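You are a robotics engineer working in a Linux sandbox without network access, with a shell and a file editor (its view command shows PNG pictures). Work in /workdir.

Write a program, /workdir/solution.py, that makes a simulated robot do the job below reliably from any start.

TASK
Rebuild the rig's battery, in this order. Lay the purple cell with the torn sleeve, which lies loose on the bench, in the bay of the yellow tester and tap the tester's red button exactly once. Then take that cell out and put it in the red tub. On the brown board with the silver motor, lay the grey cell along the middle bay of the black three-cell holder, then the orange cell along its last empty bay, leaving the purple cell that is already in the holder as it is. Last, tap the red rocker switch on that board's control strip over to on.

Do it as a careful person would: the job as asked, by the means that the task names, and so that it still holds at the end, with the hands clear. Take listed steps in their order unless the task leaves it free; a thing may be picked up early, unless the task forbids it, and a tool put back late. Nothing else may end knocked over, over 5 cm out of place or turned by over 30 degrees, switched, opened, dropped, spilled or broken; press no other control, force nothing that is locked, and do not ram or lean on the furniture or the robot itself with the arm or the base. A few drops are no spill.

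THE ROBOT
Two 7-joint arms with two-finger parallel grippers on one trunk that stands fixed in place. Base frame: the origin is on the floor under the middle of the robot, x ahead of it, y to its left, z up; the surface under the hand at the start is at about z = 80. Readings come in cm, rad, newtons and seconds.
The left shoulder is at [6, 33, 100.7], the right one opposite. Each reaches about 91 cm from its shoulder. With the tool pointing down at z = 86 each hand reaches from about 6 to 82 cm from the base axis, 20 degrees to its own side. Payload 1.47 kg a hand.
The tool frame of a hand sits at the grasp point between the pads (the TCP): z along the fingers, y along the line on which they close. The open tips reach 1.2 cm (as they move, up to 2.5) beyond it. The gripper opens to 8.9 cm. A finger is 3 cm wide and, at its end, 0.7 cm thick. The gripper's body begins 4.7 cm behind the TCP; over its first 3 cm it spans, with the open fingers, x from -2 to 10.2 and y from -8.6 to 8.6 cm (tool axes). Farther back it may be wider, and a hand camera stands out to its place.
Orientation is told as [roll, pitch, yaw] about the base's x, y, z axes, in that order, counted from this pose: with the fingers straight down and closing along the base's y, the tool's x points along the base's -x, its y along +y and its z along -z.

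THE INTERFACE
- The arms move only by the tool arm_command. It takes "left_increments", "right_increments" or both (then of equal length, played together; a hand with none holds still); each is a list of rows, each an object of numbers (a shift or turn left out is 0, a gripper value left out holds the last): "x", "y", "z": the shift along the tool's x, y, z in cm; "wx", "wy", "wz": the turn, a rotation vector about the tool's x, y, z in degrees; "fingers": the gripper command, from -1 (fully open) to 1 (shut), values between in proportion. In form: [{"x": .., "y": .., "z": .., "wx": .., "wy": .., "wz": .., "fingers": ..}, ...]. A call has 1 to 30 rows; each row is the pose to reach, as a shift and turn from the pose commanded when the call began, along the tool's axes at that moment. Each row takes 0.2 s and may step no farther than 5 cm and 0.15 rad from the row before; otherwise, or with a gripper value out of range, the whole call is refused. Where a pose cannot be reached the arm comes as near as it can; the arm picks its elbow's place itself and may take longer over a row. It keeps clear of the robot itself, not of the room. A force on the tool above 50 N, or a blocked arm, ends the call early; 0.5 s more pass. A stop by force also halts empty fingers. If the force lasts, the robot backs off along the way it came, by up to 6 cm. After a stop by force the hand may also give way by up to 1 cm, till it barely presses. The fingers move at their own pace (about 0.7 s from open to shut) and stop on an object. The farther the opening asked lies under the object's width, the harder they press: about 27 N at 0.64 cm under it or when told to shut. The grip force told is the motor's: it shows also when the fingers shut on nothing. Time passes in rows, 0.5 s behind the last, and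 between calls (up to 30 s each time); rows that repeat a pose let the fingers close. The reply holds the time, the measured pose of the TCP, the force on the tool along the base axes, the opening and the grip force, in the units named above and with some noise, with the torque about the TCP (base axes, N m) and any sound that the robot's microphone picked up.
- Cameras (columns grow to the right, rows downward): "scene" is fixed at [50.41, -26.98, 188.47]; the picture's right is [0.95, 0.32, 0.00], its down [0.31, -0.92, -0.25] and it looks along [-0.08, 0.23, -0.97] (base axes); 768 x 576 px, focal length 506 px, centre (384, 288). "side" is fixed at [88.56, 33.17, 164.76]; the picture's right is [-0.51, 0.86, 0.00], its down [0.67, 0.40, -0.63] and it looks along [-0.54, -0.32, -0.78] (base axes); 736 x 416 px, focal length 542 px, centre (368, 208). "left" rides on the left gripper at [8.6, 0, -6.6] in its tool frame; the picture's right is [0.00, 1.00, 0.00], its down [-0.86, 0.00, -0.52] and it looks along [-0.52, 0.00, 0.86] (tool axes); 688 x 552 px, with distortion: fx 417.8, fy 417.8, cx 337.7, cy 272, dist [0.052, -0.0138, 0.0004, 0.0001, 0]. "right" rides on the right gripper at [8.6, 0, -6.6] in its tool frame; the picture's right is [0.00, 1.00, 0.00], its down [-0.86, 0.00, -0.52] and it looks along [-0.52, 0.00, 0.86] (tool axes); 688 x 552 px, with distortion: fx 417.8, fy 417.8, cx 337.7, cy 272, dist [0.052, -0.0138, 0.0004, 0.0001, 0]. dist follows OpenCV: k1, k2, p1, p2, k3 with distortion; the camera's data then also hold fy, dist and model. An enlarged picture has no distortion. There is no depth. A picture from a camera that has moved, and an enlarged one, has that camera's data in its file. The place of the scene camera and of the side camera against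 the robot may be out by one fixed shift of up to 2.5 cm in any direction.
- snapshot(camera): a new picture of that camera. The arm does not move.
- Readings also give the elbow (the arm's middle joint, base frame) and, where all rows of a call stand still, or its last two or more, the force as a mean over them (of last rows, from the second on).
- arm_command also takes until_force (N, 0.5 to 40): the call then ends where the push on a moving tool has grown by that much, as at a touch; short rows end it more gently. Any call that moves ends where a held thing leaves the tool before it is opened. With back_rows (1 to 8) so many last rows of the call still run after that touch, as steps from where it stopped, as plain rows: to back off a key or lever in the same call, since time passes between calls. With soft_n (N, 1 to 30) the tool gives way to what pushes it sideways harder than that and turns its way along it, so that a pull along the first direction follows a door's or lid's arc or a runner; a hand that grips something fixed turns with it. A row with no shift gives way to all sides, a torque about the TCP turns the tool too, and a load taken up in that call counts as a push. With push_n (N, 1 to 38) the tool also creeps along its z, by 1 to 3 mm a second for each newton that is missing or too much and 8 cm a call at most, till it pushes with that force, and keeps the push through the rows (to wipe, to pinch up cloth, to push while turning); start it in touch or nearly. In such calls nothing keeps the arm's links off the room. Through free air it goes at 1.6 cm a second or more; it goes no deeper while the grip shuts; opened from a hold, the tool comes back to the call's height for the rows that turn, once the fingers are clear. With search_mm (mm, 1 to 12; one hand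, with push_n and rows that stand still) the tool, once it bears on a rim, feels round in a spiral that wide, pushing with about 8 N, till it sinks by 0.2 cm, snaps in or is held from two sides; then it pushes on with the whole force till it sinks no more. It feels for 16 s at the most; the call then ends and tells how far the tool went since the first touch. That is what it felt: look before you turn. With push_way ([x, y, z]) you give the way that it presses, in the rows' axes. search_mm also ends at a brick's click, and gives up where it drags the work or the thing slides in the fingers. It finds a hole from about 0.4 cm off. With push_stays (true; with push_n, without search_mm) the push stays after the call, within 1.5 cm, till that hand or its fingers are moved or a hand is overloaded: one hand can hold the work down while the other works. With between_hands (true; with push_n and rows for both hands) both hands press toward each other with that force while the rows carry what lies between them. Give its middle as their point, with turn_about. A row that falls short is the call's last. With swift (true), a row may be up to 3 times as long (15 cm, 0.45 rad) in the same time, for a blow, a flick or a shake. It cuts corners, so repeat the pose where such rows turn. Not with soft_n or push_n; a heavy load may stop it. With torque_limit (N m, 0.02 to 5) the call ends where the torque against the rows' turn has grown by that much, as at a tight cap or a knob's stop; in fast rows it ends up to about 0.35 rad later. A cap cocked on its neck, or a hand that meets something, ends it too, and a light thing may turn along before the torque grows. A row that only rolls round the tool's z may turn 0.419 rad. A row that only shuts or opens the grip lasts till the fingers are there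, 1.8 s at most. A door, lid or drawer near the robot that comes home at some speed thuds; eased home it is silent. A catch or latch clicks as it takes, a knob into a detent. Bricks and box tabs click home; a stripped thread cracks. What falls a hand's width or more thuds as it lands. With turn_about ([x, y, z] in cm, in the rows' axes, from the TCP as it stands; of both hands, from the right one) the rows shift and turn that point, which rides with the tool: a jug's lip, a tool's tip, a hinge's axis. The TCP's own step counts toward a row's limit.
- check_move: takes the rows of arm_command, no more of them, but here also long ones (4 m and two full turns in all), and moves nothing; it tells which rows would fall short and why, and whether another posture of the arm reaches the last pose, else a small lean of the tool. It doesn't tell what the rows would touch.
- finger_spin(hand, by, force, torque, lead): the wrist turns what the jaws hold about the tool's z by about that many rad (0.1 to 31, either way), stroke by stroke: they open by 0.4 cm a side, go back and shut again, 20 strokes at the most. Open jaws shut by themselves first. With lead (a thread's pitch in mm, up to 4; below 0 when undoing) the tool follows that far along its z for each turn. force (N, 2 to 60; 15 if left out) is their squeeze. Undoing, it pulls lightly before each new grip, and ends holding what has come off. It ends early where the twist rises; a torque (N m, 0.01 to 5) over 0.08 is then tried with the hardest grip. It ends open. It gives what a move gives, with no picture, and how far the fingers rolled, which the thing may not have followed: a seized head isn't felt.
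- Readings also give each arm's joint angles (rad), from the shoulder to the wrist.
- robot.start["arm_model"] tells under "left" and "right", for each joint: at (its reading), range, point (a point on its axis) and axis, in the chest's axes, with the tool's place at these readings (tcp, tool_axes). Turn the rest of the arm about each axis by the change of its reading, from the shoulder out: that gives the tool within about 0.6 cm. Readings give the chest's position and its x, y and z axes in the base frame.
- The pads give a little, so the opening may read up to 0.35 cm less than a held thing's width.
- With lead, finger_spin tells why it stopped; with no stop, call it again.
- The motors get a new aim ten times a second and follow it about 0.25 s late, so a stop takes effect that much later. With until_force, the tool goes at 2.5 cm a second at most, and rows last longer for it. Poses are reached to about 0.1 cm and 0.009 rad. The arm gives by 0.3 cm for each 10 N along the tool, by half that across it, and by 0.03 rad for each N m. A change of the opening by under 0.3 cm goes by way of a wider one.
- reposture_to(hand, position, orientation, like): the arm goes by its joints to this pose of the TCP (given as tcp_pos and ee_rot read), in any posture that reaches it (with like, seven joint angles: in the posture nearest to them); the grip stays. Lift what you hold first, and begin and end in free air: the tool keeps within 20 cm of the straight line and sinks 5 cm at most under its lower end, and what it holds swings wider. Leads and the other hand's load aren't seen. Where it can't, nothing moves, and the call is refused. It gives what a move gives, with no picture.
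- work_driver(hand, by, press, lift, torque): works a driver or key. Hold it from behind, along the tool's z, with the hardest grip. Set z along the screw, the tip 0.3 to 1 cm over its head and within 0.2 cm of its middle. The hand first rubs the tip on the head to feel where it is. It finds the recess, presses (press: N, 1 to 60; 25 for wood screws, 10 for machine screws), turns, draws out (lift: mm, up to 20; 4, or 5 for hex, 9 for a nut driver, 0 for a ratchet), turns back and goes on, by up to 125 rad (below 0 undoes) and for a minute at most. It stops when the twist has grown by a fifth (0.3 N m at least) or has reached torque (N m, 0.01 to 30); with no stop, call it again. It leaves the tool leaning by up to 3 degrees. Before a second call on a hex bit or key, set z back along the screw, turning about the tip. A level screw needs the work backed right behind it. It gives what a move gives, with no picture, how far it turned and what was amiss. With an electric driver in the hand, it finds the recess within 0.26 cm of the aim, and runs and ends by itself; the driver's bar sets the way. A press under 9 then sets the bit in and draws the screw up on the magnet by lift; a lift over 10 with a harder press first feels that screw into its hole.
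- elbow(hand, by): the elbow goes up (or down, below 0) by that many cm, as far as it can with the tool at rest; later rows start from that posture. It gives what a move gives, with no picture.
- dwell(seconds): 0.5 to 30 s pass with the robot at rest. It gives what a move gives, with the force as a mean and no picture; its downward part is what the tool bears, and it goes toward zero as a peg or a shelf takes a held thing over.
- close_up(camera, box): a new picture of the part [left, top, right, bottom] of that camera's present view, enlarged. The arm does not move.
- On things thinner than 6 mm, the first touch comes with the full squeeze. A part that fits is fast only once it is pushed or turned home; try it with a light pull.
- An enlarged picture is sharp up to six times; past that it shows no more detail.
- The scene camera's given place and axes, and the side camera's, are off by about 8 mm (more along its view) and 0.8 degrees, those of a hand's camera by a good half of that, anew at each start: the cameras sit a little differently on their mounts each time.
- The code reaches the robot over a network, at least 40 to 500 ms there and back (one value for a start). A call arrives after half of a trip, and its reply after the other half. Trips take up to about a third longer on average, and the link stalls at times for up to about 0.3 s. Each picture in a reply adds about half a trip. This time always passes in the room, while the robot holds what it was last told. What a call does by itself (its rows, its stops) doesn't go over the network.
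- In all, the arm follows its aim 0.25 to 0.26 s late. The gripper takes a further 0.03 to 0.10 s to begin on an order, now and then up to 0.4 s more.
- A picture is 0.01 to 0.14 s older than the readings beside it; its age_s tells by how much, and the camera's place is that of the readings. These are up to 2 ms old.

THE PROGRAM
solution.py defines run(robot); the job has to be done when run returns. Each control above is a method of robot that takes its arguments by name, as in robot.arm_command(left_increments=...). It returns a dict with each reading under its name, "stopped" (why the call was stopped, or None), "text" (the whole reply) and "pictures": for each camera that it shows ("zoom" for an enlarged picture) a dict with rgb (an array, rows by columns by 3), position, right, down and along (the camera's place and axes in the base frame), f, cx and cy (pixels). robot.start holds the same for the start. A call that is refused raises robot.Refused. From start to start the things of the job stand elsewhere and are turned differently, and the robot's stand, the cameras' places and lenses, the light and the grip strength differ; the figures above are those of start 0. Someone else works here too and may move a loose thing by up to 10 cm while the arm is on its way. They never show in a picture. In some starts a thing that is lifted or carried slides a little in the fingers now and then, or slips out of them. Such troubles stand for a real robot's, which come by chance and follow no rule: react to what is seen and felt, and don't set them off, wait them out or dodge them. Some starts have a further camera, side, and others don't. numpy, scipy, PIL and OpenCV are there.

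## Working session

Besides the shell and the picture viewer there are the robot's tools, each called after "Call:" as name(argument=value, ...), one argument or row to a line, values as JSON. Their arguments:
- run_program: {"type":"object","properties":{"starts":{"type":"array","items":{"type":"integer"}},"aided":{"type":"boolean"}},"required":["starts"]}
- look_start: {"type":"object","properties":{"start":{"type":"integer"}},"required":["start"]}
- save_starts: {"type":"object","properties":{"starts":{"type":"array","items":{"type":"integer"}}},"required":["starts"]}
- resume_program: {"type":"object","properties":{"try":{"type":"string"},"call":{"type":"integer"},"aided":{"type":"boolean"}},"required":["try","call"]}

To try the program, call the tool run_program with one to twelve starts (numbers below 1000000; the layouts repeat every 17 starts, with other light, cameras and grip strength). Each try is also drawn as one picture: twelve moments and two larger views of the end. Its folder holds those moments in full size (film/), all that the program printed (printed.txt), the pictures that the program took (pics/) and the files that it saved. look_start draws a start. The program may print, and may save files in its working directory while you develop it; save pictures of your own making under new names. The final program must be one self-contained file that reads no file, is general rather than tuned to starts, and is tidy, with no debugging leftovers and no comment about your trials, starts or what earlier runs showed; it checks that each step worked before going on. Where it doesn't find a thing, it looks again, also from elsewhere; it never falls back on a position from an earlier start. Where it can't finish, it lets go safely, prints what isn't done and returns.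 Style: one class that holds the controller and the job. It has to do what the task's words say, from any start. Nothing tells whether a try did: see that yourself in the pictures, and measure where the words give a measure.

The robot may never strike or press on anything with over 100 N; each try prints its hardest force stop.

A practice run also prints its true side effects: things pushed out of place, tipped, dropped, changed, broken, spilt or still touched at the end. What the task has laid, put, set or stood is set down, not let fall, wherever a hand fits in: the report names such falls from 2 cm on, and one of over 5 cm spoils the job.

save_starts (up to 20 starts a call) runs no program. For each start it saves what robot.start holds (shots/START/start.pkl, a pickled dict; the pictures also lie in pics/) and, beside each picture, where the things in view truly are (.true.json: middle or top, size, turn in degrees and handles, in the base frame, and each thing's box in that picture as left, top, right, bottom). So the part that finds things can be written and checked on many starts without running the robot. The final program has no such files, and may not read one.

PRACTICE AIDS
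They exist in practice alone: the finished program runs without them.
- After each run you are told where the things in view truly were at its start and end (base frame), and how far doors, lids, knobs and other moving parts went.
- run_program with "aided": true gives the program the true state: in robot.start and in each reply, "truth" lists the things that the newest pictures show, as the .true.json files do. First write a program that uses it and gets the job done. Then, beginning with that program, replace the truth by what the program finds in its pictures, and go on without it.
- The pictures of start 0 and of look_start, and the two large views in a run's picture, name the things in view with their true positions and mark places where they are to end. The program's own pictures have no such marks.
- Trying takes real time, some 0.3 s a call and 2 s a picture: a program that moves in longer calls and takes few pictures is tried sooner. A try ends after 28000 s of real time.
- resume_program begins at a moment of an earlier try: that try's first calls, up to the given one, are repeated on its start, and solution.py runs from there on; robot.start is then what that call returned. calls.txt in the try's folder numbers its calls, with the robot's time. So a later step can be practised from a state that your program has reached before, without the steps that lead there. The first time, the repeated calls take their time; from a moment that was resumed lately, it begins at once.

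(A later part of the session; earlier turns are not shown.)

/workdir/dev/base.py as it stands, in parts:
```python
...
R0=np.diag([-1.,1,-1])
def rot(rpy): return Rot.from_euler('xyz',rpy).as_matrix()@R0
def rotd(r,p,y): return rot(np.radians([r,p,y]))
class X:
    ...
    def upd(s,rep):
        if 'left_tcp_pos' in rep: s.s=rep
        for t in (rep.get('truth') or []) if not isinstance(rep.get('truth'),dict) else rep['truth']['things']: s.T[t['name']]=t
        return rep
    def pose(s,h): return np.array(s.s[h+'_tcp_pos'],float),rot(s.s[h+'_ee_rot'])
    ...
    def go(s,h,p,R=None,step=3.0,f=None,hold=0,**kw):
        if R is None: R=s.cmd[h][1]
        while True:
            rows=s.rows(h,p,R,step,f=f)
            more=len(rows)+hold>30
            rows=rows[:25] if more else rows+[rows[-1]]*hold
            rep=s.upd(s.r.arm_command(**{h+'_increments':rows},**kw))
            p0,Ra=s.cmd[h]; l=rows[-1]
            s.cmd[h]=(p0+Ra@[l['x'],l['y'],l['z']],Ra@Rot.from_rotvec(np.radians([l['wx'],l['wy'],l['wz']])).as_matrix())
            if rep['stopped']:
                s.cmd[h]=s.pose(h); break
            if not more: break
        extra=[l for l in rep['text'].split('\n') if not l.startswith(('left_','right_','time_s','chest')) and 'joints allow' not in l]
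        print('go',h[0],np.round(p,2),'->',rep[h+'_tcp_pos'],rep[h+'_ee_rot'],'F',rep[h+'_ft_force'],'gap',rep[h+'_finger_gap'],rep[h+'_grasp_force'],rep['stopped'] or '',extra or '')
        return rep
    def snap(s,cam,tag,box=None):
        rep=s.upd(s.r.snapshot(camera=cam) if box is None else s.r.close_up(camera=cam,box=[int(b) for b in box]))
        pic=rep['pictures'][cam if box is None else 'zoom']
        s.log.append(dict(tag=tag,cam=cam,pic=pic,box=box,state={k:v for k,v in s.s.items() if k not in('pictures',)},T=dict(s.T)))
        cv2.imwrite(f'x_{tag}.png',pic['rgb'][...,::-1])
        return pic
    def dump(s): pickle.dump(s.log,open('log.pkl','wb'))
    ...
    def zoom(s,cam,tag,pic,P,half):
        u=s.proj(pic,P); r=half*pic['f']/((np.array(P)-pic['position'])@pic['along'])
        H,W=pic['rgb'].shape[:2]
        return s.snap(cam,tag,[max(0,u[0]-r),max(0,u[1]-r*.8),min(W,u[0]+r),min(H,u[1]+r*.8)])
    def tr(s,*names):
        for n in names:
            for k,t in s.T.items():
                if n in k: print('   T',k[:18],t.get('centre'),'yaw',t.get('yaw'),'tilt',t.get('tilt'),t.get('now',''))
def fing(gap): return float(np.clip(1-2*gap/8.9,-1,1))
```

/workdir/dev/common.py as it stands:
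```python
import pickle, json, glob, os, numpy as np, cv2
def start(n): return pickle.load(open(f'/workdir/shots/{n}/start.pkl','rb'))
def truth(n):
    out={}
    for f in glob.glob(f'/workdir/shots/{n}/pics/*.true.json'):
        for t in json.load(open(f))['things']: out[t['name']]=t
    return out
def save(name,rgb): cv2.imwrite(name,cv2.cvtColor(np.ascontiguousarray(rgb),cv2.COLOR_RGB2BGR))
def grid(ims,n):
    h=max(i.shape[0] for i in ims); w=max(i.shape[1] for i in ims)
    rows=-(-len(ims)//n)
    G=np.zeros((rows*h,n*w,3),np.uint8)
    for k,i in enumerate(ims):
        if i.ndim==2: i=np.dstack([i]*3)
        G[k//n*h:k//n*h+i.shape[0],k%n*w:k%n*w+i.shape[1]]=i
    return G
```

```bash
cd /workdir; head -28 runs/003_start0/printed.txt | cut -c1-420; cd dev; python3 -c "
from common import *
r=lambda t:cv2.imread(f'../runs/003_start0/x_{t}.png')[...,::-1]
save('v.png',grid([r(t) for t in ['c0','c0z','held','over']],2))
"
```

```text
go r [36 -5 84] -> [36.01, -5.1, 83.93] [0.0, -0.001, -1.567] F [0.6, -0.6, 0.0] gap 0.0 21.0  
go r [36 -5 81] -> [36.02, -4.93, 82.44] [0.0, -0.001, -1.567] F [-0.5, -0.5, 0.5] gap 0.0 21.5 stopped in row 12 (right hand): the force on the tool changed by as much as was asked; the commanded pose now lies on the row's line, as far along as the tool got ["stopped in row 12 (right hand): the force on the tool changed by as much as was asked; the commanded pose now lies on the row's line, as far along as the tool 
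go r [36.02 -4.93 82.44] -> [36.03, -4.93, 82.44] [0.0, -0.001, -1.567] F [-1.0, -0.4, 0.3] gap 0.0 21.0  
go r [36 -5 84] -> [35.95, -5.01, 83.96] [0.0, -0.002, -1.576] F [0.3, 0.3, 0.8] gap 1.8 0.1  
go r [36 -5 81] -> [35.99, -5.05, 82.54] [0.0, -0.002, -1.576] F [-0.4, -0.3, 0.4] gap 1.8 0.0 stopped in row 13 (right hand): the force on the tool changed by as much as was asked; the commanded pose now lies on the row's line, as far along as the tool got ["stopped in row 13 (right hand): the force on the tool changed by as much as was asked; the commanded pose now lies on the row's line, as far along as the tool g
go r [35.99 -5.05 82.54] -> [35.91, -5.1, 82.54] [0.0, -0.002, -1.576] F [-0.4, 0.3, -0.4] gap 1.8 0.1  
go r [36 -5 84] -> [35.91, -5.05, 84.04] [0.002, 0.0, -1.567] F [0.0, 0.5, 0.9] gap 3.21 0.1  
go r [36 -5 81] -> [36.01, -4.97, 82.48] [0.002, 0.0, -1.567] F [0.2, 0.0, -0.5] gap 3.21 0.1 stopped in row 12 (right hand): the force on the tool changed by as much as was asked; the commanded pose now lies on the row's line, as far along as the tool got ["stopped in row 12 (right hand): the force on the tool changed by as much as was asked; the commanded pose now lies on the row's line, as far along as the tool go
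go r [36.01 -4.97 82.48] -> [36.01, -4.98, 82.48] [0.002, 0.0, -1.567] F [1.2, -0.3, 0.7] gap 3.21 0.1  
go r [36 -5 84] -> [36.04, -5.06, 84.07] [-0.003, 0.0, -1.574] F [-0.2, -0.1, -0.4] gap 5.0 0.1  
go r [36 -5 81] -> [36.0, -5.05, 82.29] [-0.003, 0.0, -1.574] F [0.8, 0.4, -0.2] gap 5.0 0.0 stopped in row 14 (right hand): the force on the tool changed by as much as was asked; the commanded pose now lies on the row's line, as far along as the tool got ["stopped in row 14 (right hand): the force on the tool changed by as much as was asked; the commanded pose now lies on the row's line, as far along as the tool got
go r [36.   -5.05 82.29] -> [36.0, -5.04, 82.29] [-0.003, 0.0, -1.574] F [-0.5, -0.2, 0.5] gap 5.0 0.0  
go r [36 -5 90] -> [36.07, -5.07, 90.11] [-0.001, 0.001, -1.574] F [-0.9, -0.3, -0.6] gap 5.0 0.0  
go r [40.2 13.4 88.9] -> [39.19, 9.57, 89.11] [-0.002, 0.0, -2.028] F [0.8, -0.1, -0.2] gap 4.0 0.1  ['right hand out of reach, approached as far as the arm can: row 6 (row 6: the arm would meet the other arm; short by 1.2 cm and 0.035 rad)']
go r [40.2 13.4 88.9] -> [39.21, 9.55, 89.14] [-0.003, 0.002, -2.028] F [0.1, 0.3, -0.5] gap 4.0 0.0  
go r [40.2 13.4 82.9] -> [39.31, 9.43, 83.19] [-0.003, 0.002, -2.028] F [-0.4, -0.4, 0.5] gap 4.0 0.1  
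go r [40.2 13.4 82.9] -> [39.31, 9.43, 83.2] [-0.002, 0.002, -2.028] F [-0.1, -0.3, 0.2] gap 1.89 27.2  
go r [40.2 13.4 88.9] -> [39.49, 9.61, 89.2] [-0.003, 0.002, -2.028] F [0.7, -0.3, -0.9] gap 1.89 27.3  
   T lithium cell with  [41.0, 13.4, 86.9] yaw -110.0 tilt 22 
go r [ 48.  -16.8  89. ] -> [50.45, -19.51, 89.39] [-0.002, 0.0, -1.454] F [-0.2, -0.5, 0.0] gap 1.89 27.1  
go r [ 48.  -16.8  89. ] -> [50.65, -19.52, 89.16] [-0.002, -0.002, -3.019] F [0.3, -0.2, -0.7] gap 1.89 26.6  
go r [ 48.  -16.8  89. ] -> [50.63, -19.47, 89.12] [-0.002, -0.005, 1.695] F [-0.8, -0.5, -0.1] gap 1.89 26.9  
go r [ 48.  -16.8  86. ] -> [50.68, -19.46, 86.2] [-0.003, -0.007, 1.69] F [0.2, 0.4, -0.2] gap 1.89 27.1  
   T lithium cell with  [51.4, -23.4, 83.8] yaw 102.0 tilt 22 
go r [ 48.  -16.8  85.6] -> [50.7, -19.44, 85.83] [-0.001, -0.007, 1.69] F [0.2, -0.8, -1.6] gap 1.89 26.2  
go r [ 48.  -16.8  85.5] -> [50.7, -19.42, 85.72] [-0.001, -0.007, 1.69] F [0.2, 0.5, 0.0] gap 1.89 26.9  
go r [ 48.  -16.8  85.4] -> [50.68, -19.43, 85.61] [-0.001, -0.007, 1.69] F [0.1, -0.3, -1.0] gap 1.89 27.2  
go r [ 48.  -16.8  85.3] -> [50.68, -19.43, 85.5] [-0.001, -0.007, 1.69] F [-0.6, -0.1, 0.4] gap 1.89 26.7  
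```

View /workdir/dev/v.png

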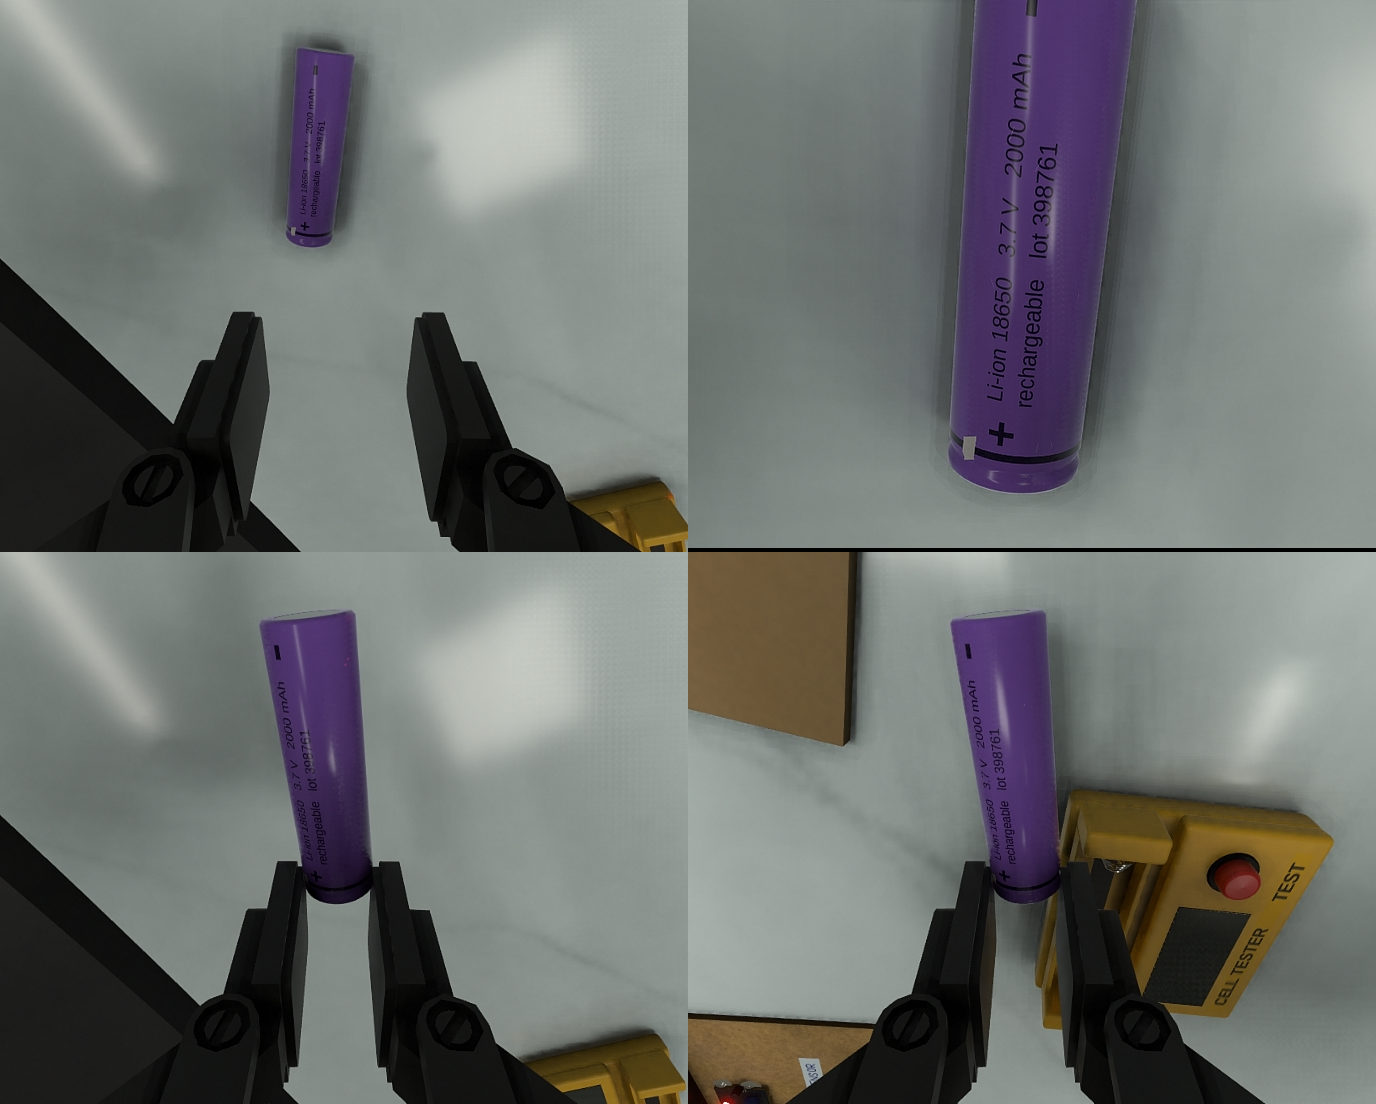

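```bash
cd /workdir; cat > dev/kin.py <<'E'
class Arm:
    def __init__(s,start,h):
        m=start['arm_model'][h]
        C=np.array(start['chest axes']).T; c=np.array(start['chest position'])
        s.q0=np.array(m['at']); s.lim=np.array(m['range'])
        s.pt=np.array(m['point'])@C.T+c; s.ax=np.array(m['axis'])@C.T; s.ax/=np.linalg.norm(s.ax,axis=1)[:,None]
        s.tcp=C@np.array(m['tcp'])+c; s.R=C@np.array(m['tool_axes']).T
    def fk(s,q):
        R=np.eye(3); t=np.zeros(3); P=[];A=[]
        steps=Rot.from_rotvec(s.ax*(np.array(q)-s.q0)[:,None]).as_matrix()
        for p,a,S in zip(s.pt,s.ax,steps):
            P.append(R@p+t); A.append(R@a)
            t=t+R@(p-S@p); R=R@S
        return R@s.tcp+t,R@s.R,np.array(P),np.array(A)
    def ik(s,p,R,q):
        q=np.array(q,float); pref=q.copy()
        for i in range(60):
            pp,RR,P,A=s.fk(q)
            e=np.r_[(p-pp)/30,Rot.from_matrix(R@RR.T).as_rotvec()]
            J=np.vstack([np.cross(A,pp-P).T/30,A.T])
            Ji=J.T@np.linalg.inv(J@J.T+1e-3*np.eye(6))
            dq=Ji@e
            if i<40: dq+=0.3*(np.eye(7)-Ji@J)@((pref-q)*[0,0,1,0,0,0,0])
            q=np.clip(q+dq*min(1,0.4/max(np.abs(dq).max(),1e-9)),s.lim[:,0]+.03,s.lim[:,1]-.03)
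        return q,np.linalg.norm(e)*30
E
cd dev; cat > t1.py <<'E'
from common import *
exec(open('base.py').read()); exec(open('kin.py').read())
L=pickle.load(open('../runs/002_start0/log.pkl','rb'))
st=start(0)
A={h:Arm(st,h) for h in ('left','right')}
for l in L[::2]:
    h=l['cam']
    if h=='side': continue
    S=l['state']; p,R,P,_=A[h].fk(S[h+'_joint angles'])
    print(l['tag'],np.round(p-S[h+'_tcp_pos'],2),np.round(np.degrees(Rot.from_matrix(R@rot(S[h+'_ee_rot']).T).as_rotvec()),2), np.round(P[3]-S[h+'_elbow'],1))
    Rt=rot(S[h+'_ee_rot']); pic=l['pic']
    print('    cam in tool',np.round(Rt.T@(pic['position']-S[h+'_tcp_pos']),3),np.round(Rt.T@pic['along'],4),np.round(Rt.T@pic['right'],4),pic['age_s'])
print({k:v for k,v in L[1]['pic'].items() if k!='rgb'},L[1]['box'],L[1]['pic']['rgb'].shape)
print({k:v for k,v in L[0]['pic'].items() if k!='rgb'})
for n in range(17):
    p=start(n)['pictures']; print(n,[(c,p[c]['rgb'].shape[:2],p[c]['f'],p[c]['cx'],p[c]['cy'],p[c].get('model'),list(p[c].get('dist',[]))[:2]) for c in ('left','right')])
for h in A:
    sg=1 if h=='left' else -1
    for p,r in [((74.6,-2.8,83.5),(0,-20,0)),((74.6,7.2,83.5),(0,-20,0)),((74.6,2.2,88),(0,-20,0))]:
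        for yaw in (90,-90):
            R=Rot.from_euler('y',r[1],degrees=True).as_matrix()@rotd(0,0,yaw)
            best=[A[h].ik(np.array(p),R,[0.5,0.8,0,1,0,1,j7]) for j7 in (-2,0,2)]
            q,e=min(best,key=lambda b:b[1]); print(h,p,yaw,np.round(q,2),round(e,2),np.round(R[:,2],2))
E
python3 t1.py | sed 's/np.float64//g' | cut -c1-260
```

```text
t0 [ 0.05 -0.01  0.03] [ 0.07 -0.04 -0.04] [ 0.1 -0.  -0. ]
    cam in tool [ 8.72  -0.127 -6.74 ] [-0.5174  0.0021  0.8557] [ 0.0018  1.     -0.0014] 0.02
t1 [ 0.1  -0.01  0.06] [ 0.02 -0.06 -0.04] [-0.2 -0.1  0.3]
    cam in tool [ 8.543 -0.045 -6.738] [-0.5161  0.001   0.8565] [ 1.5e-03  1.0e+00 -2.0e-04] 0.044
h1z [ 0.01 -0.02  0.02] [-0.04 -0.02 -0.06] [-0.1  0.1 -0. ]
    cam in tool [ 8.513 -0.032 -6.723] [-0.5164  0.001   0.8564] [-2.0e-04  1.0e+00 -1.3e-03] 0.02
h0z [ 0.04 -0.03  0.01] [-0.05 -0.08  0.06] [-0.2  0.2  0.1]
    cam in tool [ 8.693 -0.11  -6.729] [-0.5185  0.0011  0.855 ] [-5.0e-04  1.0e+00 -1.6e-03] 0.044
s0 [ 0.01  0.07 -0.08] [ 0.03  0.1  -0.02] [ 0.2 -0.1 -0.1]
    cam in tool [ 8.58 -0.06 -6.58] [-0.5177  0.0014  0.8556] [ 3.0e-04  1.0e+00 -1.5e-03] 0.027
s1 [ 0.02 -0.07 -0.02] [-0.08  0.06 -0.07] [ 0.4  0.1 -0. ]
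    cam in tool [ 8.7   -0.082 -6.57 ] [-5.183e-01 -1.000e-04  8.552e-01] [-5.e-04  1.e+00 -3.e-04] 0.042
h2 [-0.04 -0.07 -0.02] [-0.03  0.05 -0.08] [0.2 0.3 0.1]
    cam in tool [ 8.683 -0.051 -6.553] [-5.182e-01 -5.000e-04  8.553e-01] [-0.e+00  1.e+00  5.e-04] 0.032
{'position': array([ 39.51, -17.12,  96.04]), 'right': array([-1.0e-04,  1.0e+00,  1.4e-03]), 'down': array([ 8.557e-01, -6.000e-04,  5.175e-01]), 'along': array([ 0.5175,  0.0012, -0.8557]), 'f': 1170.9, 'cx': 323.7, 'cy': 301.7, 'age_s': 0.04} [(222.49126024
{'position': array([ 39.53, -17.13,  96.05]), 'right': array([2.0e-04, 1.0e+00, 1.4e-03]), 'down': array([ 8.557e-01, -8.000e-04,  5.174e-01]), 'along': array([ 0.5174,  0.0011, -0.8557]), 'f': 417.8, 'cx': 337.7, 'cy': 272.0, 'fy': 417.8, 'dist': array([ 0.05
0 [('left', (552, 688), 417.8, 337.7, 272.0, 'radial', [(0.052), (-0.0138)]), ('right', (552, 688), 417.8, 337.7, 272.0, 'radial', [(0.052), (-0.0138)])]
1 [('left', (552, 688), 417.8, 337.7, 272.0, 'radial', [(0.052), (-0.0138)]), ('right', (552, 688), 417.8, 337.7, 272.0, 'radial', [(0.052), (-0.0138)])]
2 [('left', (552, 688), 417.8, 337.7, 272.0, 'radial', [(0.052), (-0.0138)]), ('right', (552, 688), 417.8, 337.7, 272.0, 'radial', [(0.052), (-0.0138)])]
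3 [('left', (552, 688), 417.8, 337.7, 272.0, 'radial', [(0.052), (-0.0138)]), ('right', (552, 688), 417.8, 337.7, 272.0, 'radial', [(0.052), (-0.0138)])]
4 [('left', (552, 688), 417.8, 337.7, 272.0, 'radial', [(0.052), (-0.0138)]), ('right', (552, 688), 417.8, 337.7, 272.0, 'radial', [(0.052), (-0.0138)])]
5 [('left', (552, 688), 417.8, 337.7, 272.0, 'radial', [(0.052), (-0.0138)]), ('right', (552, 688), 417.8, 337.7, 272.0, 'radial', [(0.052), (-0.0138)])]
6 [('left', (552, 688), 417.8, 337.7, 272.0, 'radial', [(0.052), (-0.0138)]), ('right', (552, 688), 417.8, 337.7, 272.0, 'radial', [(0.052), (-0.0138)])]
7 [('left', (552, 688), 417.8, 337.7, 272.0, 'radial', [(0.052), (-0.0138)]), ('right', (552, 688), 417.8, 337.7, 272.0, 'radial', [(0.052), (-0.0138)])]
8 [('left', (552, 688), 417.8, 337.7, 272.0, 'radial', [(0.052), (-0.0138)]), ('right', (552, 688), 417.8, 337.7, 272.0, 'radial', [(0.052), (-0.0138)])]
9 [('left', (552, 688), 417.8, 337.7, 272.0, 'radial', [(0.052), (-0.0138)]), ('right', (552, 688), 417.8, 337.7, 272.0, 'radial', [(0.052), (-0.0138)])]
10 [('left', (552, 688), 417.8, 337.7, 272.0, 'radial', [(0.052), (-0.0138)]), ('right', (552, 688), 417.8, 337.7, 272.0, 'radial', [(0.052), (-0.0138)])]
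11 [('left', (552, 688), 417.8, 337.7, 272.0, 'radial', [(0.052), (-0.0138)]), ('right', (552, 688), 417.8, 337.7, 272.0, 'radial', [(0.052), (-0.0138)])]
12 [('left', (552, 688), 417.8, 337.7, 272.0, 'radial', [(0.052), (-0.0138)]), ('right', (552, 688), 417.8, 337.7, 272.0, 'radial', [(0.052), (-0.0138)])]
13 [('left', (552, 688), 417.8, 337.7, 272.0, 'radial', [(0.052), (-0.0138)]), ('right', (552, 688), 417.8, 337.7, 272.0, 'radial', [(0.052), (-0.0138)])]
14 [('left', (552, 688), 417.8, 337.7, 272.0, 'radial', [(0.052), (-0.0138)]), ('right', (552, 688), 417.8, 337.7, 272.0, 'radial', [(0.052), (-0.0138)])]
15 [('left', (552, 688), 417.8, 337.7, 272.0, 'radial', [(0.052), (-0.0138)]), ('right', (552, 688), 417.8, 337.7, 272.0, 'radial', [(0.052), (-0.0138)])]
16 [('left', (552, 688), 417.8, 337.7, 272.0, 'radial', [(0.052), (-0.0138)]), ('right', (552, 688), 417.8, 337.7, 272.0, 'radial', [(0.052), (-0.0138)])]
left (74.6, -2.8, 83.5) 90 [ 0.52  1.06  0.    0.9  -0.23  0.89 -0.93] 0.0 [ 0.34  0.   -0.94]
left (74.6, -2.8, 83.5) -90 [ 0.52  1.06 -0.    0.9  -0.22  0.89  2.21] 0.0 [ 0.34  0.   -0.94]
left (74.6, 7.2, 83.5) 90 [ 0.38  0.84  0.01  1.3  -0.22  0.69 -1.04] 0.0 [ 0.34  0.   -0.94]
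left (74.6, 7.2, 83.5) -90 [ 0.39  0.84 -0.01  1.31 -0.19  0.68  2.09] 0.0 [ 0.34  0.   -0.94]
left (74.6, 2.2, 88) 90 [ 0.46  0.87 -0.    1.1  -0.2   0.86 -1.  ] 0.0 [ 0.34  0.   -0.94]
left (74.6, 2.2, 88) -90 [ 0.46  0.87 -0.    1.1  -0.2   0.86  2.14] 0.0 [ 0.34  0.   -0.94]
right (74.6, -2.8, 83.5) 90 [ 0.45  0.91 -0.01  1.16 -0.21  0.76  2.15] 0.0 [ 0.34  0.   -0.94]
right (74.6, -2.8, 83.5) -90 [ 0.44  0.91  0.01  1.16 -0.22  0.76 -0.98] 0.0 [ 0.34  0.   -0.94]
right (74.6, 7.2, 83.5) 90 [ 0.6   1.32 -0.12  0.44 -0.09  1.1   2.19] 0.24 [ 0.34  0.   -0.94]
right (74.6, 7.2, 83.5) -90 [ 0.6   1.31 -0.12  0.44 -0.09  1.09 -0.95] 0.25 [ 0.34  0.   -0.94]
right (74.6, 2.2, 88) 90 [ 0.52  1.   -0.    0.88 -0.21  0.96  2.18] 0.0 [ 0.34  0.   -0.94]
right (74.6, 2.2, 88) -90 [ 0.52  1.    0.    0.88 -0.21  0.96 -0.96] 0.0 [ 0.34  0.   -0.94]
```

```bash
cd /workdir; python3 - <<'E'
s=open('dev/base.py').read()
s=s.replace("""            if rep['stopped']:
                s.cmd[h]=s.pose(h); break""","""            if rep['stopped'] or 'out of reach' in rep['text']:
                s.cmd[h]=s.pose(h); break""")
s=s.replace("rep['stopped'] or '',extra or '')","(rep['stopped'] or '')[:90],[e[:130] for e in extra if not e.startswith('stopped')] or '')")
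s=s.replace("def fing(gap)","""    def post(s,h,p,R):
        A=Arm(s.r.start,h); p=np.array(p,float)
        az=np.arctan2(p[1]-A.pt[0][1],p[0]-A.pt[0][0])*(1 if h=='right' else -1)
        q,e=min([A.ik(p,R,[az,0.3,0,1.6,0,1.2,j7]) for j7 in (-2,0,2)],key=lambda b:b[1])
        rpy=Rot.from_matrix(R@R0).as_euler('xyz')
        t=s.s['time_s']
        rep=s.upd(s.r.reposture_to(hand=h,position=[float(v) for v in p],orientation=[float(v) for v in rpy],like=[float(v) for v in q]))
        s.cmd[h]=(p,R)
        print('post',h[0],np.round(p,2),'->',rep[h+'_tcp_pos'],rep[h+'_ee_rot'],np.round(q,2),rep[h+'_joint angles'],round(rep['time_s']-t,1),rep['stopped'])
def fing(gap)""")
open('dev/base.py','w').write(s)
E
cat > dev/e2.py <<'E'
def run(robot):
    x=X(robot); h='right'
    bay=np.array(x.T['tester bay']['top']); c=x.T['lithium cell with the torn sleeve']
    x.post('left',[30,50,105],rotd(0,0,30))
    P=np.array(c['centre']); yaw=c['yaw']  # + end away from the camera
    x.post(h,P+[0,0,10],rotd(0,0,yaw)); x.go(h,P+[0,0,8],f=fing(4),hold=3); p=x.snap(h,'c0')
    x.go(h,[P[0],P[1],83.0],hold=2); x.go(h,x.cmd[h][0],f=1,hold=4)
    x.go(h,P+[0,0,8],hold=2); p=x.snap(h,'held'); x.tr('torn')
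    x.snap(h,'heldz',[338-130,180,338+130,400])
    x.go(h,[bay[0],bay[1],89],rotd(0,0,-180)); x.go(h,x.cmd[h][0],rotd(0,0,-270),hold=2)
    x.go(h,[bay[0],bay[1],86.2],hold=2); p=x.snap(h,'over'); x.tr('torn')
    for z in np.arange(85.7,83.9,-0.1):
        r=x.go(h,[bay[0],bay[1],z],hold=2)
        if abs(r[h+'_ft_force'][2])>20: break
    p=x.snap(h,'in'); x.tr('torn','spring')
    x.go(h,x.cmd[h][0],f=fing(2.6),hold=4)
    x.go(h,[bay[0],bay[1],89],hold=2); p=x.snap(h,'after'); x.tr('torn','spring')
    x.dump()
E
cat dev/base.py dev/kin.py dev/e2.py > solution.py
cd dev; python3 -c "
from common import *
exec(open('base.py').read())
for h in ('left','right'):
    D=[]
    for n in range(17):
        s=start(n); D.append(rot(s[h+'_ee_rot']).T@(s['pictures'][h]['position']-s[h+'_tcp_pos']))
    print(np.mean(D,0),np.std(D,0))
"
```

```text
[ 8.65549386e+00 -1.03675238e-16 -6.59580216e+00] [0.0550201  0.05830952 0.01366623]
[ 8.66411765e+00 -5.88235294e-04 -6.71470588e+00] [0.08402092 0.06838219 0.02225987]
```

Call:
run_program(
  starts=[0],
  aided=true,
)

```text
start 0: the program ran to its end; ended at 50 s after 35 calls; force stops 0; side effects: none; picture: runs/004_start0/film.png
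truly, at the start (base frame, cm): lithium cell with the torn sleeve middle [40.2, 13.4, 80.9], turned -123.0 degrees; tester bay top [48.0, -16.8, 81.3], turned -90.0 degrees; test button middle [44.1, -19.9, 82.3], slid to -0.0 (shut 0.0, open 0.2); spent cell tub middle [35.8, -45.1, 82.0], turned -19.0 degrees; grey lithium cell middle [48.6, 22.0, 80.9], turned 59.0 degrees; centre holder bay top [69.6, -2.8, 80.4], turned -88.0 degrees; orange lithium cell middle [35.0, 30.4, 80.9], turned 76.0 degrees; front holder bay top [67.6, -2.4, 80.4], turned -88.0 degrees; load switch middle [58.8, 20.0, 82.4], turned to -12.0 degrees (shut -12.0, open 12.0); cell tester middle [45.4, -17.0, 81.5], turned -90.0 degrees; tester bay spring middle [48.0, -20.2, 82.2], slid to -0.16 (shut -0.2, open 0.1); charge switch middle [58.8, 15.5, 82.4], turned to -12.0 degrees (shut -12.0, open 12.0); speed dial middle [58.8, 10.5, 82.9], turned to 0.0 degrees (shut 0.0, open 240.0); fibreboard offcut middle [58.0, 35.0, 80.1], turned -20.0 degrees; fan test button middle [58.8, 4.8, 82.5], slid to -0.0 (shut 0.0, open 0.2); battery board middle [64.0, 8.5, 82.2], turned -90.0 degrees
truly, at the end (base frame, cm): lithium cell with the torn sleeve middle [48.2, -16.7, 82.9], turned 90.0 degrees; tester bay top [48.0, -16.8, 81.3], turned -90.0 degrees; test button middle [44.1, -19.9, 82.3], slid to -0.0 (shut 0.0, open 0.2); spent cell tub middle [35.8, -45.1, 82.0], turned -19.0 degrees; grey lithium cell middle [48.6, 22.0, 80.9], turned 59.0 degrees; centre holder bay top [69.6, -2.8, 80.4], turned -88.0 degrees; orange lithium cell middle [35.0, 30.4, 80.9], turned 76.0 degrees; front holder bay top [67.6, -2.4, 80.4], turned -88.0 degrees; load switch middle [58.8, 20.0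, 82.4], turned to -12.0 degrees (shut -12.0, open 12.0); tester bay spring middle [48.0, -20.3, 82.2], slid to -0.13 (shut -0.2, open 0.1); cell tester middle [45.5, -17.0, 81.5], turned -90.0 degrees; fibreboard mounting pad middle [59.0, -26.5, 80.3], turned -98.0 degrees; front holder bay spring middle [67.7, -5.8, 81.4], slid to -0.16 (shut -0.2, open 0.1); fan test button middle [58.8, 4.8, 82.5], slid to -0.0 (shut 0.0, open 0.2); red motor wire middle [65.7, 4.3, 83.8]; centre holder bay spring middle [69.4, 0.7, 81.4], slid to -0.16 (shut -0.2, open 0.1)
truly, parts that move: test button slides from 0 (shut) to 2 (open) mm: -0 at the start, -0 to -0 on the way, -0 at the end; load switch turns from -12 (shut) to 12 (open) degrees: -12 at the start, -12 to -12 on the way, -12 at the end; tester bay spring slides from -2 (shut) to 1 (open) mm: -1.6 at the start, -1.6 to -1.2 on the way, -1.3 at the end; charge switch turns from -12 (shut) to 12 (open) degrees: -12 at the start, -12 to -12 on the way, -12 at the end; speed dial turns from 0 (shut) to 240 (open) degrees: 0 at the start, 0 to 0 on the way, 0 at the end; fan test button slides from 0 (shut) to 2 (open) mm: -0 at the start, -0 to -0 on the way, -0 at the end; front holder bay spring slides from -2 (shut) to 1 (open) mm: -1.6 at the start, -1.6 to -1.6 on the way, -1.6 at the end; centre holder bay spring slides from -2 (shut) to 1 (open) mm: -1.6 at the start, -1.6 to -1.6 on the way, -1.6 at the end
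 [47.98, -16.78, 85.59] [-0.002, 0.004, 1.575] F [-0.1, 0.2, -0.1] gap 1.8 26.9  
go r [ 48.  -16.8  85.5] -> [47.98, -16.78, 85.6] [-0.002, 0.004, 1.575] F [-0.7, -0.3, -1.0] gap 1.8 26.8  
go r [ 48.  -16.8  85.4] -> [48.02, -16.74, 85.54] [-0.002, 0.004, 1.575] F [-1.2, 0.8, 1.7] gap 1.8 27.2  
go r [ 48.  -16.8  85.3] -> [48.06, -16.74, 85.52] [-0.002, 0.002, 1.575] F [-0.9, 1.6, 3.7] gap 1.8 26.7  
go r [ 48.  -16.8  85.2] -> [48.06, -16.74, 85.51] [-0.003, 0.0, 1.576] F [-1.0, 2.9, 4.3] gap 1.8 26.9  
go r [ 48.  -16.8  85.1] -> [48.06, -16.75, 85.5] [-0.005, 0.0, 1.576] F [-0.4, 0.4, 5.4] gap 1.8 26.8  
go r [ 48.  -16.8  85. ] -> [48.09, -16.73, 85.49] [-0.003, -0.002, 1.576] F [-1.5, 1.1, 7.7] gap 1.8 26.6  
go r [ 48.  -16.8  84.9] -> [48.14, -16.72, 85.47] [-0.005, -0.004, 1.576] F [-2.4, 1.0, 8.7] gap 1.8 26.5  
go r [ 48.  -16.8  84.8] -> [48.18, -16.71, 85.44] [-0.007, -0.011, 1.574] F [-2.0, 1.8, 10.2] gap 1.8 26.7  
go r [ 48.  -16.8  84.7] -> [48.22, -16.72, 85.34] [-0.007, -0.012, 1.574] F [-1.7, 1.0, 9.5] gap 1.8 26.5  
go r [ 48.  -16.8  84.6] -> [48.22, -16.73, 85.21] [-0.009, -0.009, 1.573] F [-0.1, -0.1, 8.4] gap 1.8 26.9  
go r [ 48.  -16.8  84.5] -> [48.22, -16.73, 85.06] [-0.009, -0.009, 1.573] F [-0.7, -0.9, 9.3] gap 1.8 26.3  
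go r [ 48.  -16.8  84.4] -> [48.22, -16.74, 85.01] [-0.011, -0.009, 1.573] F [0.9, -0.5, 9.1] gap 1.8 27.2  
go r [ 48.  -16.8  84.3] -> [48.25, -16.74, 84.91] [-0.009, -0.007, 1.573] F [-1.4, -0.3, 10.1] gap 1.8 26.9  
go r [ 48.  -16.8  84.2] -> [48.25, -16.74, 84.9] [-0.009, -0.007, 1.571] F [0.6, 0.6, 9.4] gap 1.8 27.2  
go r [ 48.  -16.8  84.1] -> [48.23, -16.74, 84.88] [-0.011, -0.009, 1.571] F [-0.5, -0.2, 10.8] gap 1.8 26.8  
go r [ 48.  -16.8  84. ] -> [48.21, -16.73, 84.8] [-0.007, -0.007, 1.569] F [-2.0, 0.0, 12.4] gap 1.8 26.9  
   T lithium cell with  [48.2, -16.7, 82.9] yaw 90.0 tilt 9 
   T tester bay spring [48.0, -20.3, 82.2] yaw None tilt None -0.12
   T front holder bay s [67.7, -5.8, 81.4] yaw None tilt None -0.16
go r [ 48.  -16.8  84. ] -> [48.18, -16.77, 84.81] [-0.007, -0.007, 1.568] F [-0.1, -0.3, 0.6] gap 2.61 0.1  
go r [ 48.  -16.8  89. ] -> [48.02, -16.87, 89.06] [0.0, -0.006, 1.567] F [-0.5, -0.5, 0.3] gap 2.61 0.2  
   T lithium cell with  [48.2, -16.7, 82.9] yaw 90.0 tilt 9 
   T tester bay spring [48.0, -20.3, 82.2] yaw None tilt None -0.13
   T front holder bay s [67.7, -5.8, 81.4] yaw None tilt None -0.16
   T centre holder bay  [69.4, 0.7, 81.4] yaw None tilt None -0.16
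```

```bash
cd /workdir; head -13 runs/004_start0/printed.txt | cut -c1-250; cd dev; python3 -c "
from common import *
r=lambda t:cv2.imread(f'../runs/004_start0/x_{t}.png')[...,::-1]
save('v.png',grid([r(t) for t in ['heldz','over','in','after']],2))
"
```

```text
post l [ 30.  50. 105.] -> [30.02, 49.99, 105.01] [-0.003, -0.002, 0.523] [-0.67 -0.64  0.04  2.37  0.02  1.42  3.02] [-0.684, -0.639, 0.047, 2.365, 0.033, 1.412, 3.014] 6.9 None
post r [40.2 13.4 90.9] -> [40.2, 13.42, 90.89] [0.003, 0.0, -2.147] [ 0.94  0.41  0.    1.68 -0.    1.06 -0.06] [0.949, 0.405, -0.016, 1.676, 0.003, 1.059, -0.061] 3.4 None
go r [40.2 13.4 88.9] -> [40.2, 13.39, 88.85] [0.003, 0.002, -2.147] F [-0.2, -0.9, -0.3] gap 4.05 0.1  
go r [40.2 13.4 83. ] -> [40.13, 13.49, 83.03] [0.003, 0.002, -2.147] F [-0.3, 1.2, -0.1] gap 4.05 0.1  
go r [40.2 13.4 83. ] -> [40.14, 13.48, 83.01] [0.003, 0.002, -2.147] F [0.2, -0.3, 0.2] gap 1.82 26.7  
go r [40.2 13.4 88.9] -> [40.04, 13.56, 88.95] [0.003, 0.002, -2.147] F [0.7, -0.5, 0.1] gap 1.82 26.8  
   T lithium cell with  [40.0, 13.5, 86.9] yaw -123.0 tilt 1 
go r [ 48.  -16.8  89. ] -> [47.86, -16.93, 88.99] [0.0, 0.004, -3.14] F [0.4, -0.4, -0.4] gap 1.82 27.0  
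go r [ 48.  -16.8  89. ] -> [48.05, -16.75, 88.95] [-0.002, 0.004, 1.573] F [0.0, -0.2, -0.1] gap 1.82 27.6  
go r [ 48.  -16.8  86.2] -> [48.0, -16.78, 86.22] [-0.002, 0.004, 1.575] F [-0.3, 0.2, -0.2] gap 1.8 26.9  
   T lithium cell with  [48.0, -16.7, 84.1] yaw 90.0 tilt 1 
go r [ 48.  -16.8  85.7] -> [48.0, -16.77, 85.8] [-0.002, 0.004, 1.575] F [-0.5, 0.4, -0.9] gap 1.8 26.4  
go r [ 48.  -16.8  85.6] -> [47.98, -16.78, 85.59] [-0.002, 0.004, 1.575] F [-0.1, 0.2, -0.1] gap 1.8 26.9  
```

View /workdir/dev/v.png

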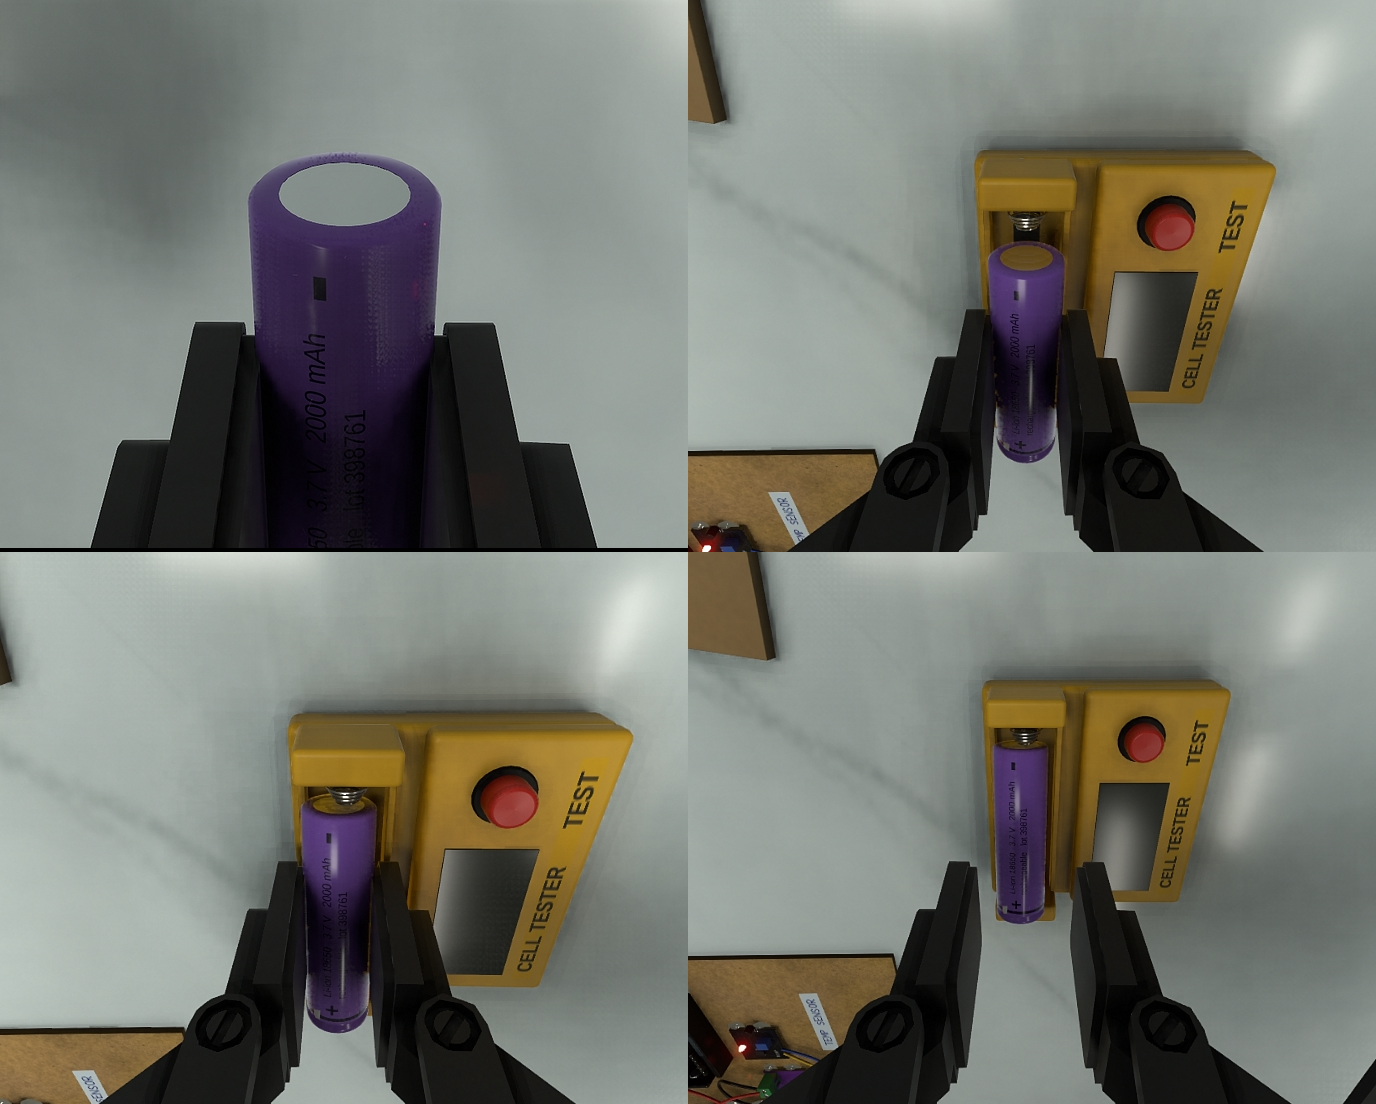

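```bash
cd /workdir; cat > dev/e3.py <<'E'
def aim(T,yaw,lean,dist,roll=0):
    # camera looks at T from dist; lean 0: tool vertical (camera 31 deg off vertical); lean>0: camera flatter
    R=rotd(0,0,yaw)@Rot.from_euler('y',-lean,degrees=True).as_matrix()@Rot.from_euler('x',roll,degrees=True).as_matrix()
    al=R@[-0.518,0,0.855]
    return np.array(T)-al*dist-R@[8.66,0,-6.65],R
def run(robot):
    x=X(robot); h='right'
    bay=np.array(x.T['tester bay']['top']); hb=np.array(x.T['centre holder bay']['top']); sw=np.array(x.T['load switch']['centre'])
    x.post('left',[30,50,105],rotd(0,0,30))
    T=bay+[-2,0,0.7]; k=0
    for yaw,lean,d in [(0,0,22),(0,-30,20),(0,20,22),(-90,0,20),(-90,-30,20),(-180,0,20),(-180,25,22),(-270,0,20),(-270,-30,20)]:
        p,R=aim(T,yaw,lean,d)
        try: x.post(h,p,R)
        except robot.Refused as e: print(e); continue
        pic=x.snap(h,f't{k}'); x.zoom(h,f't{k}z',pic,bay+[0,0,0.8],5.2); k+=1
    k=0; T=hb+[0,0,1]
    for yaw,lean,d in [(0,0,22),(0,-15,19),(0,20,22),(-60,0,20),(-90,0,20),(-270,0,20)]:
        p,R=aim(T,yaw,lean,d)
        try: x.post(h,p,R)
        except robot.Refused as e: print(e); continue
        pic=x.snap(h,f'h{k}'); x.zoom(h,f'h{k}z',pic,T,5.2); k+=1
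    x.post(h,[30,-50,105],rotd(0,0,-30))
    h='left'; k=0; T=sw+[0,-4,0]
    for yaw,lean,d in [(0,0,22),(0,-30,20),(0,20,22),(90,0,20),(90,-30,20),(-90,0,20)]:
        p,R=aim(T,yaw,lean,d)
        try: x.post(h,p,R)
        except robot.Refused as e: print(e); continue
        pic=x.snap(h,f's{k}'); x.zoom(h,f's{k}z',pic,sw,3); k+=1
    x.dump()
E
cat dev/base.py dev/kin.py dev/e3.py > solution.py
```

```text
(no output)
```

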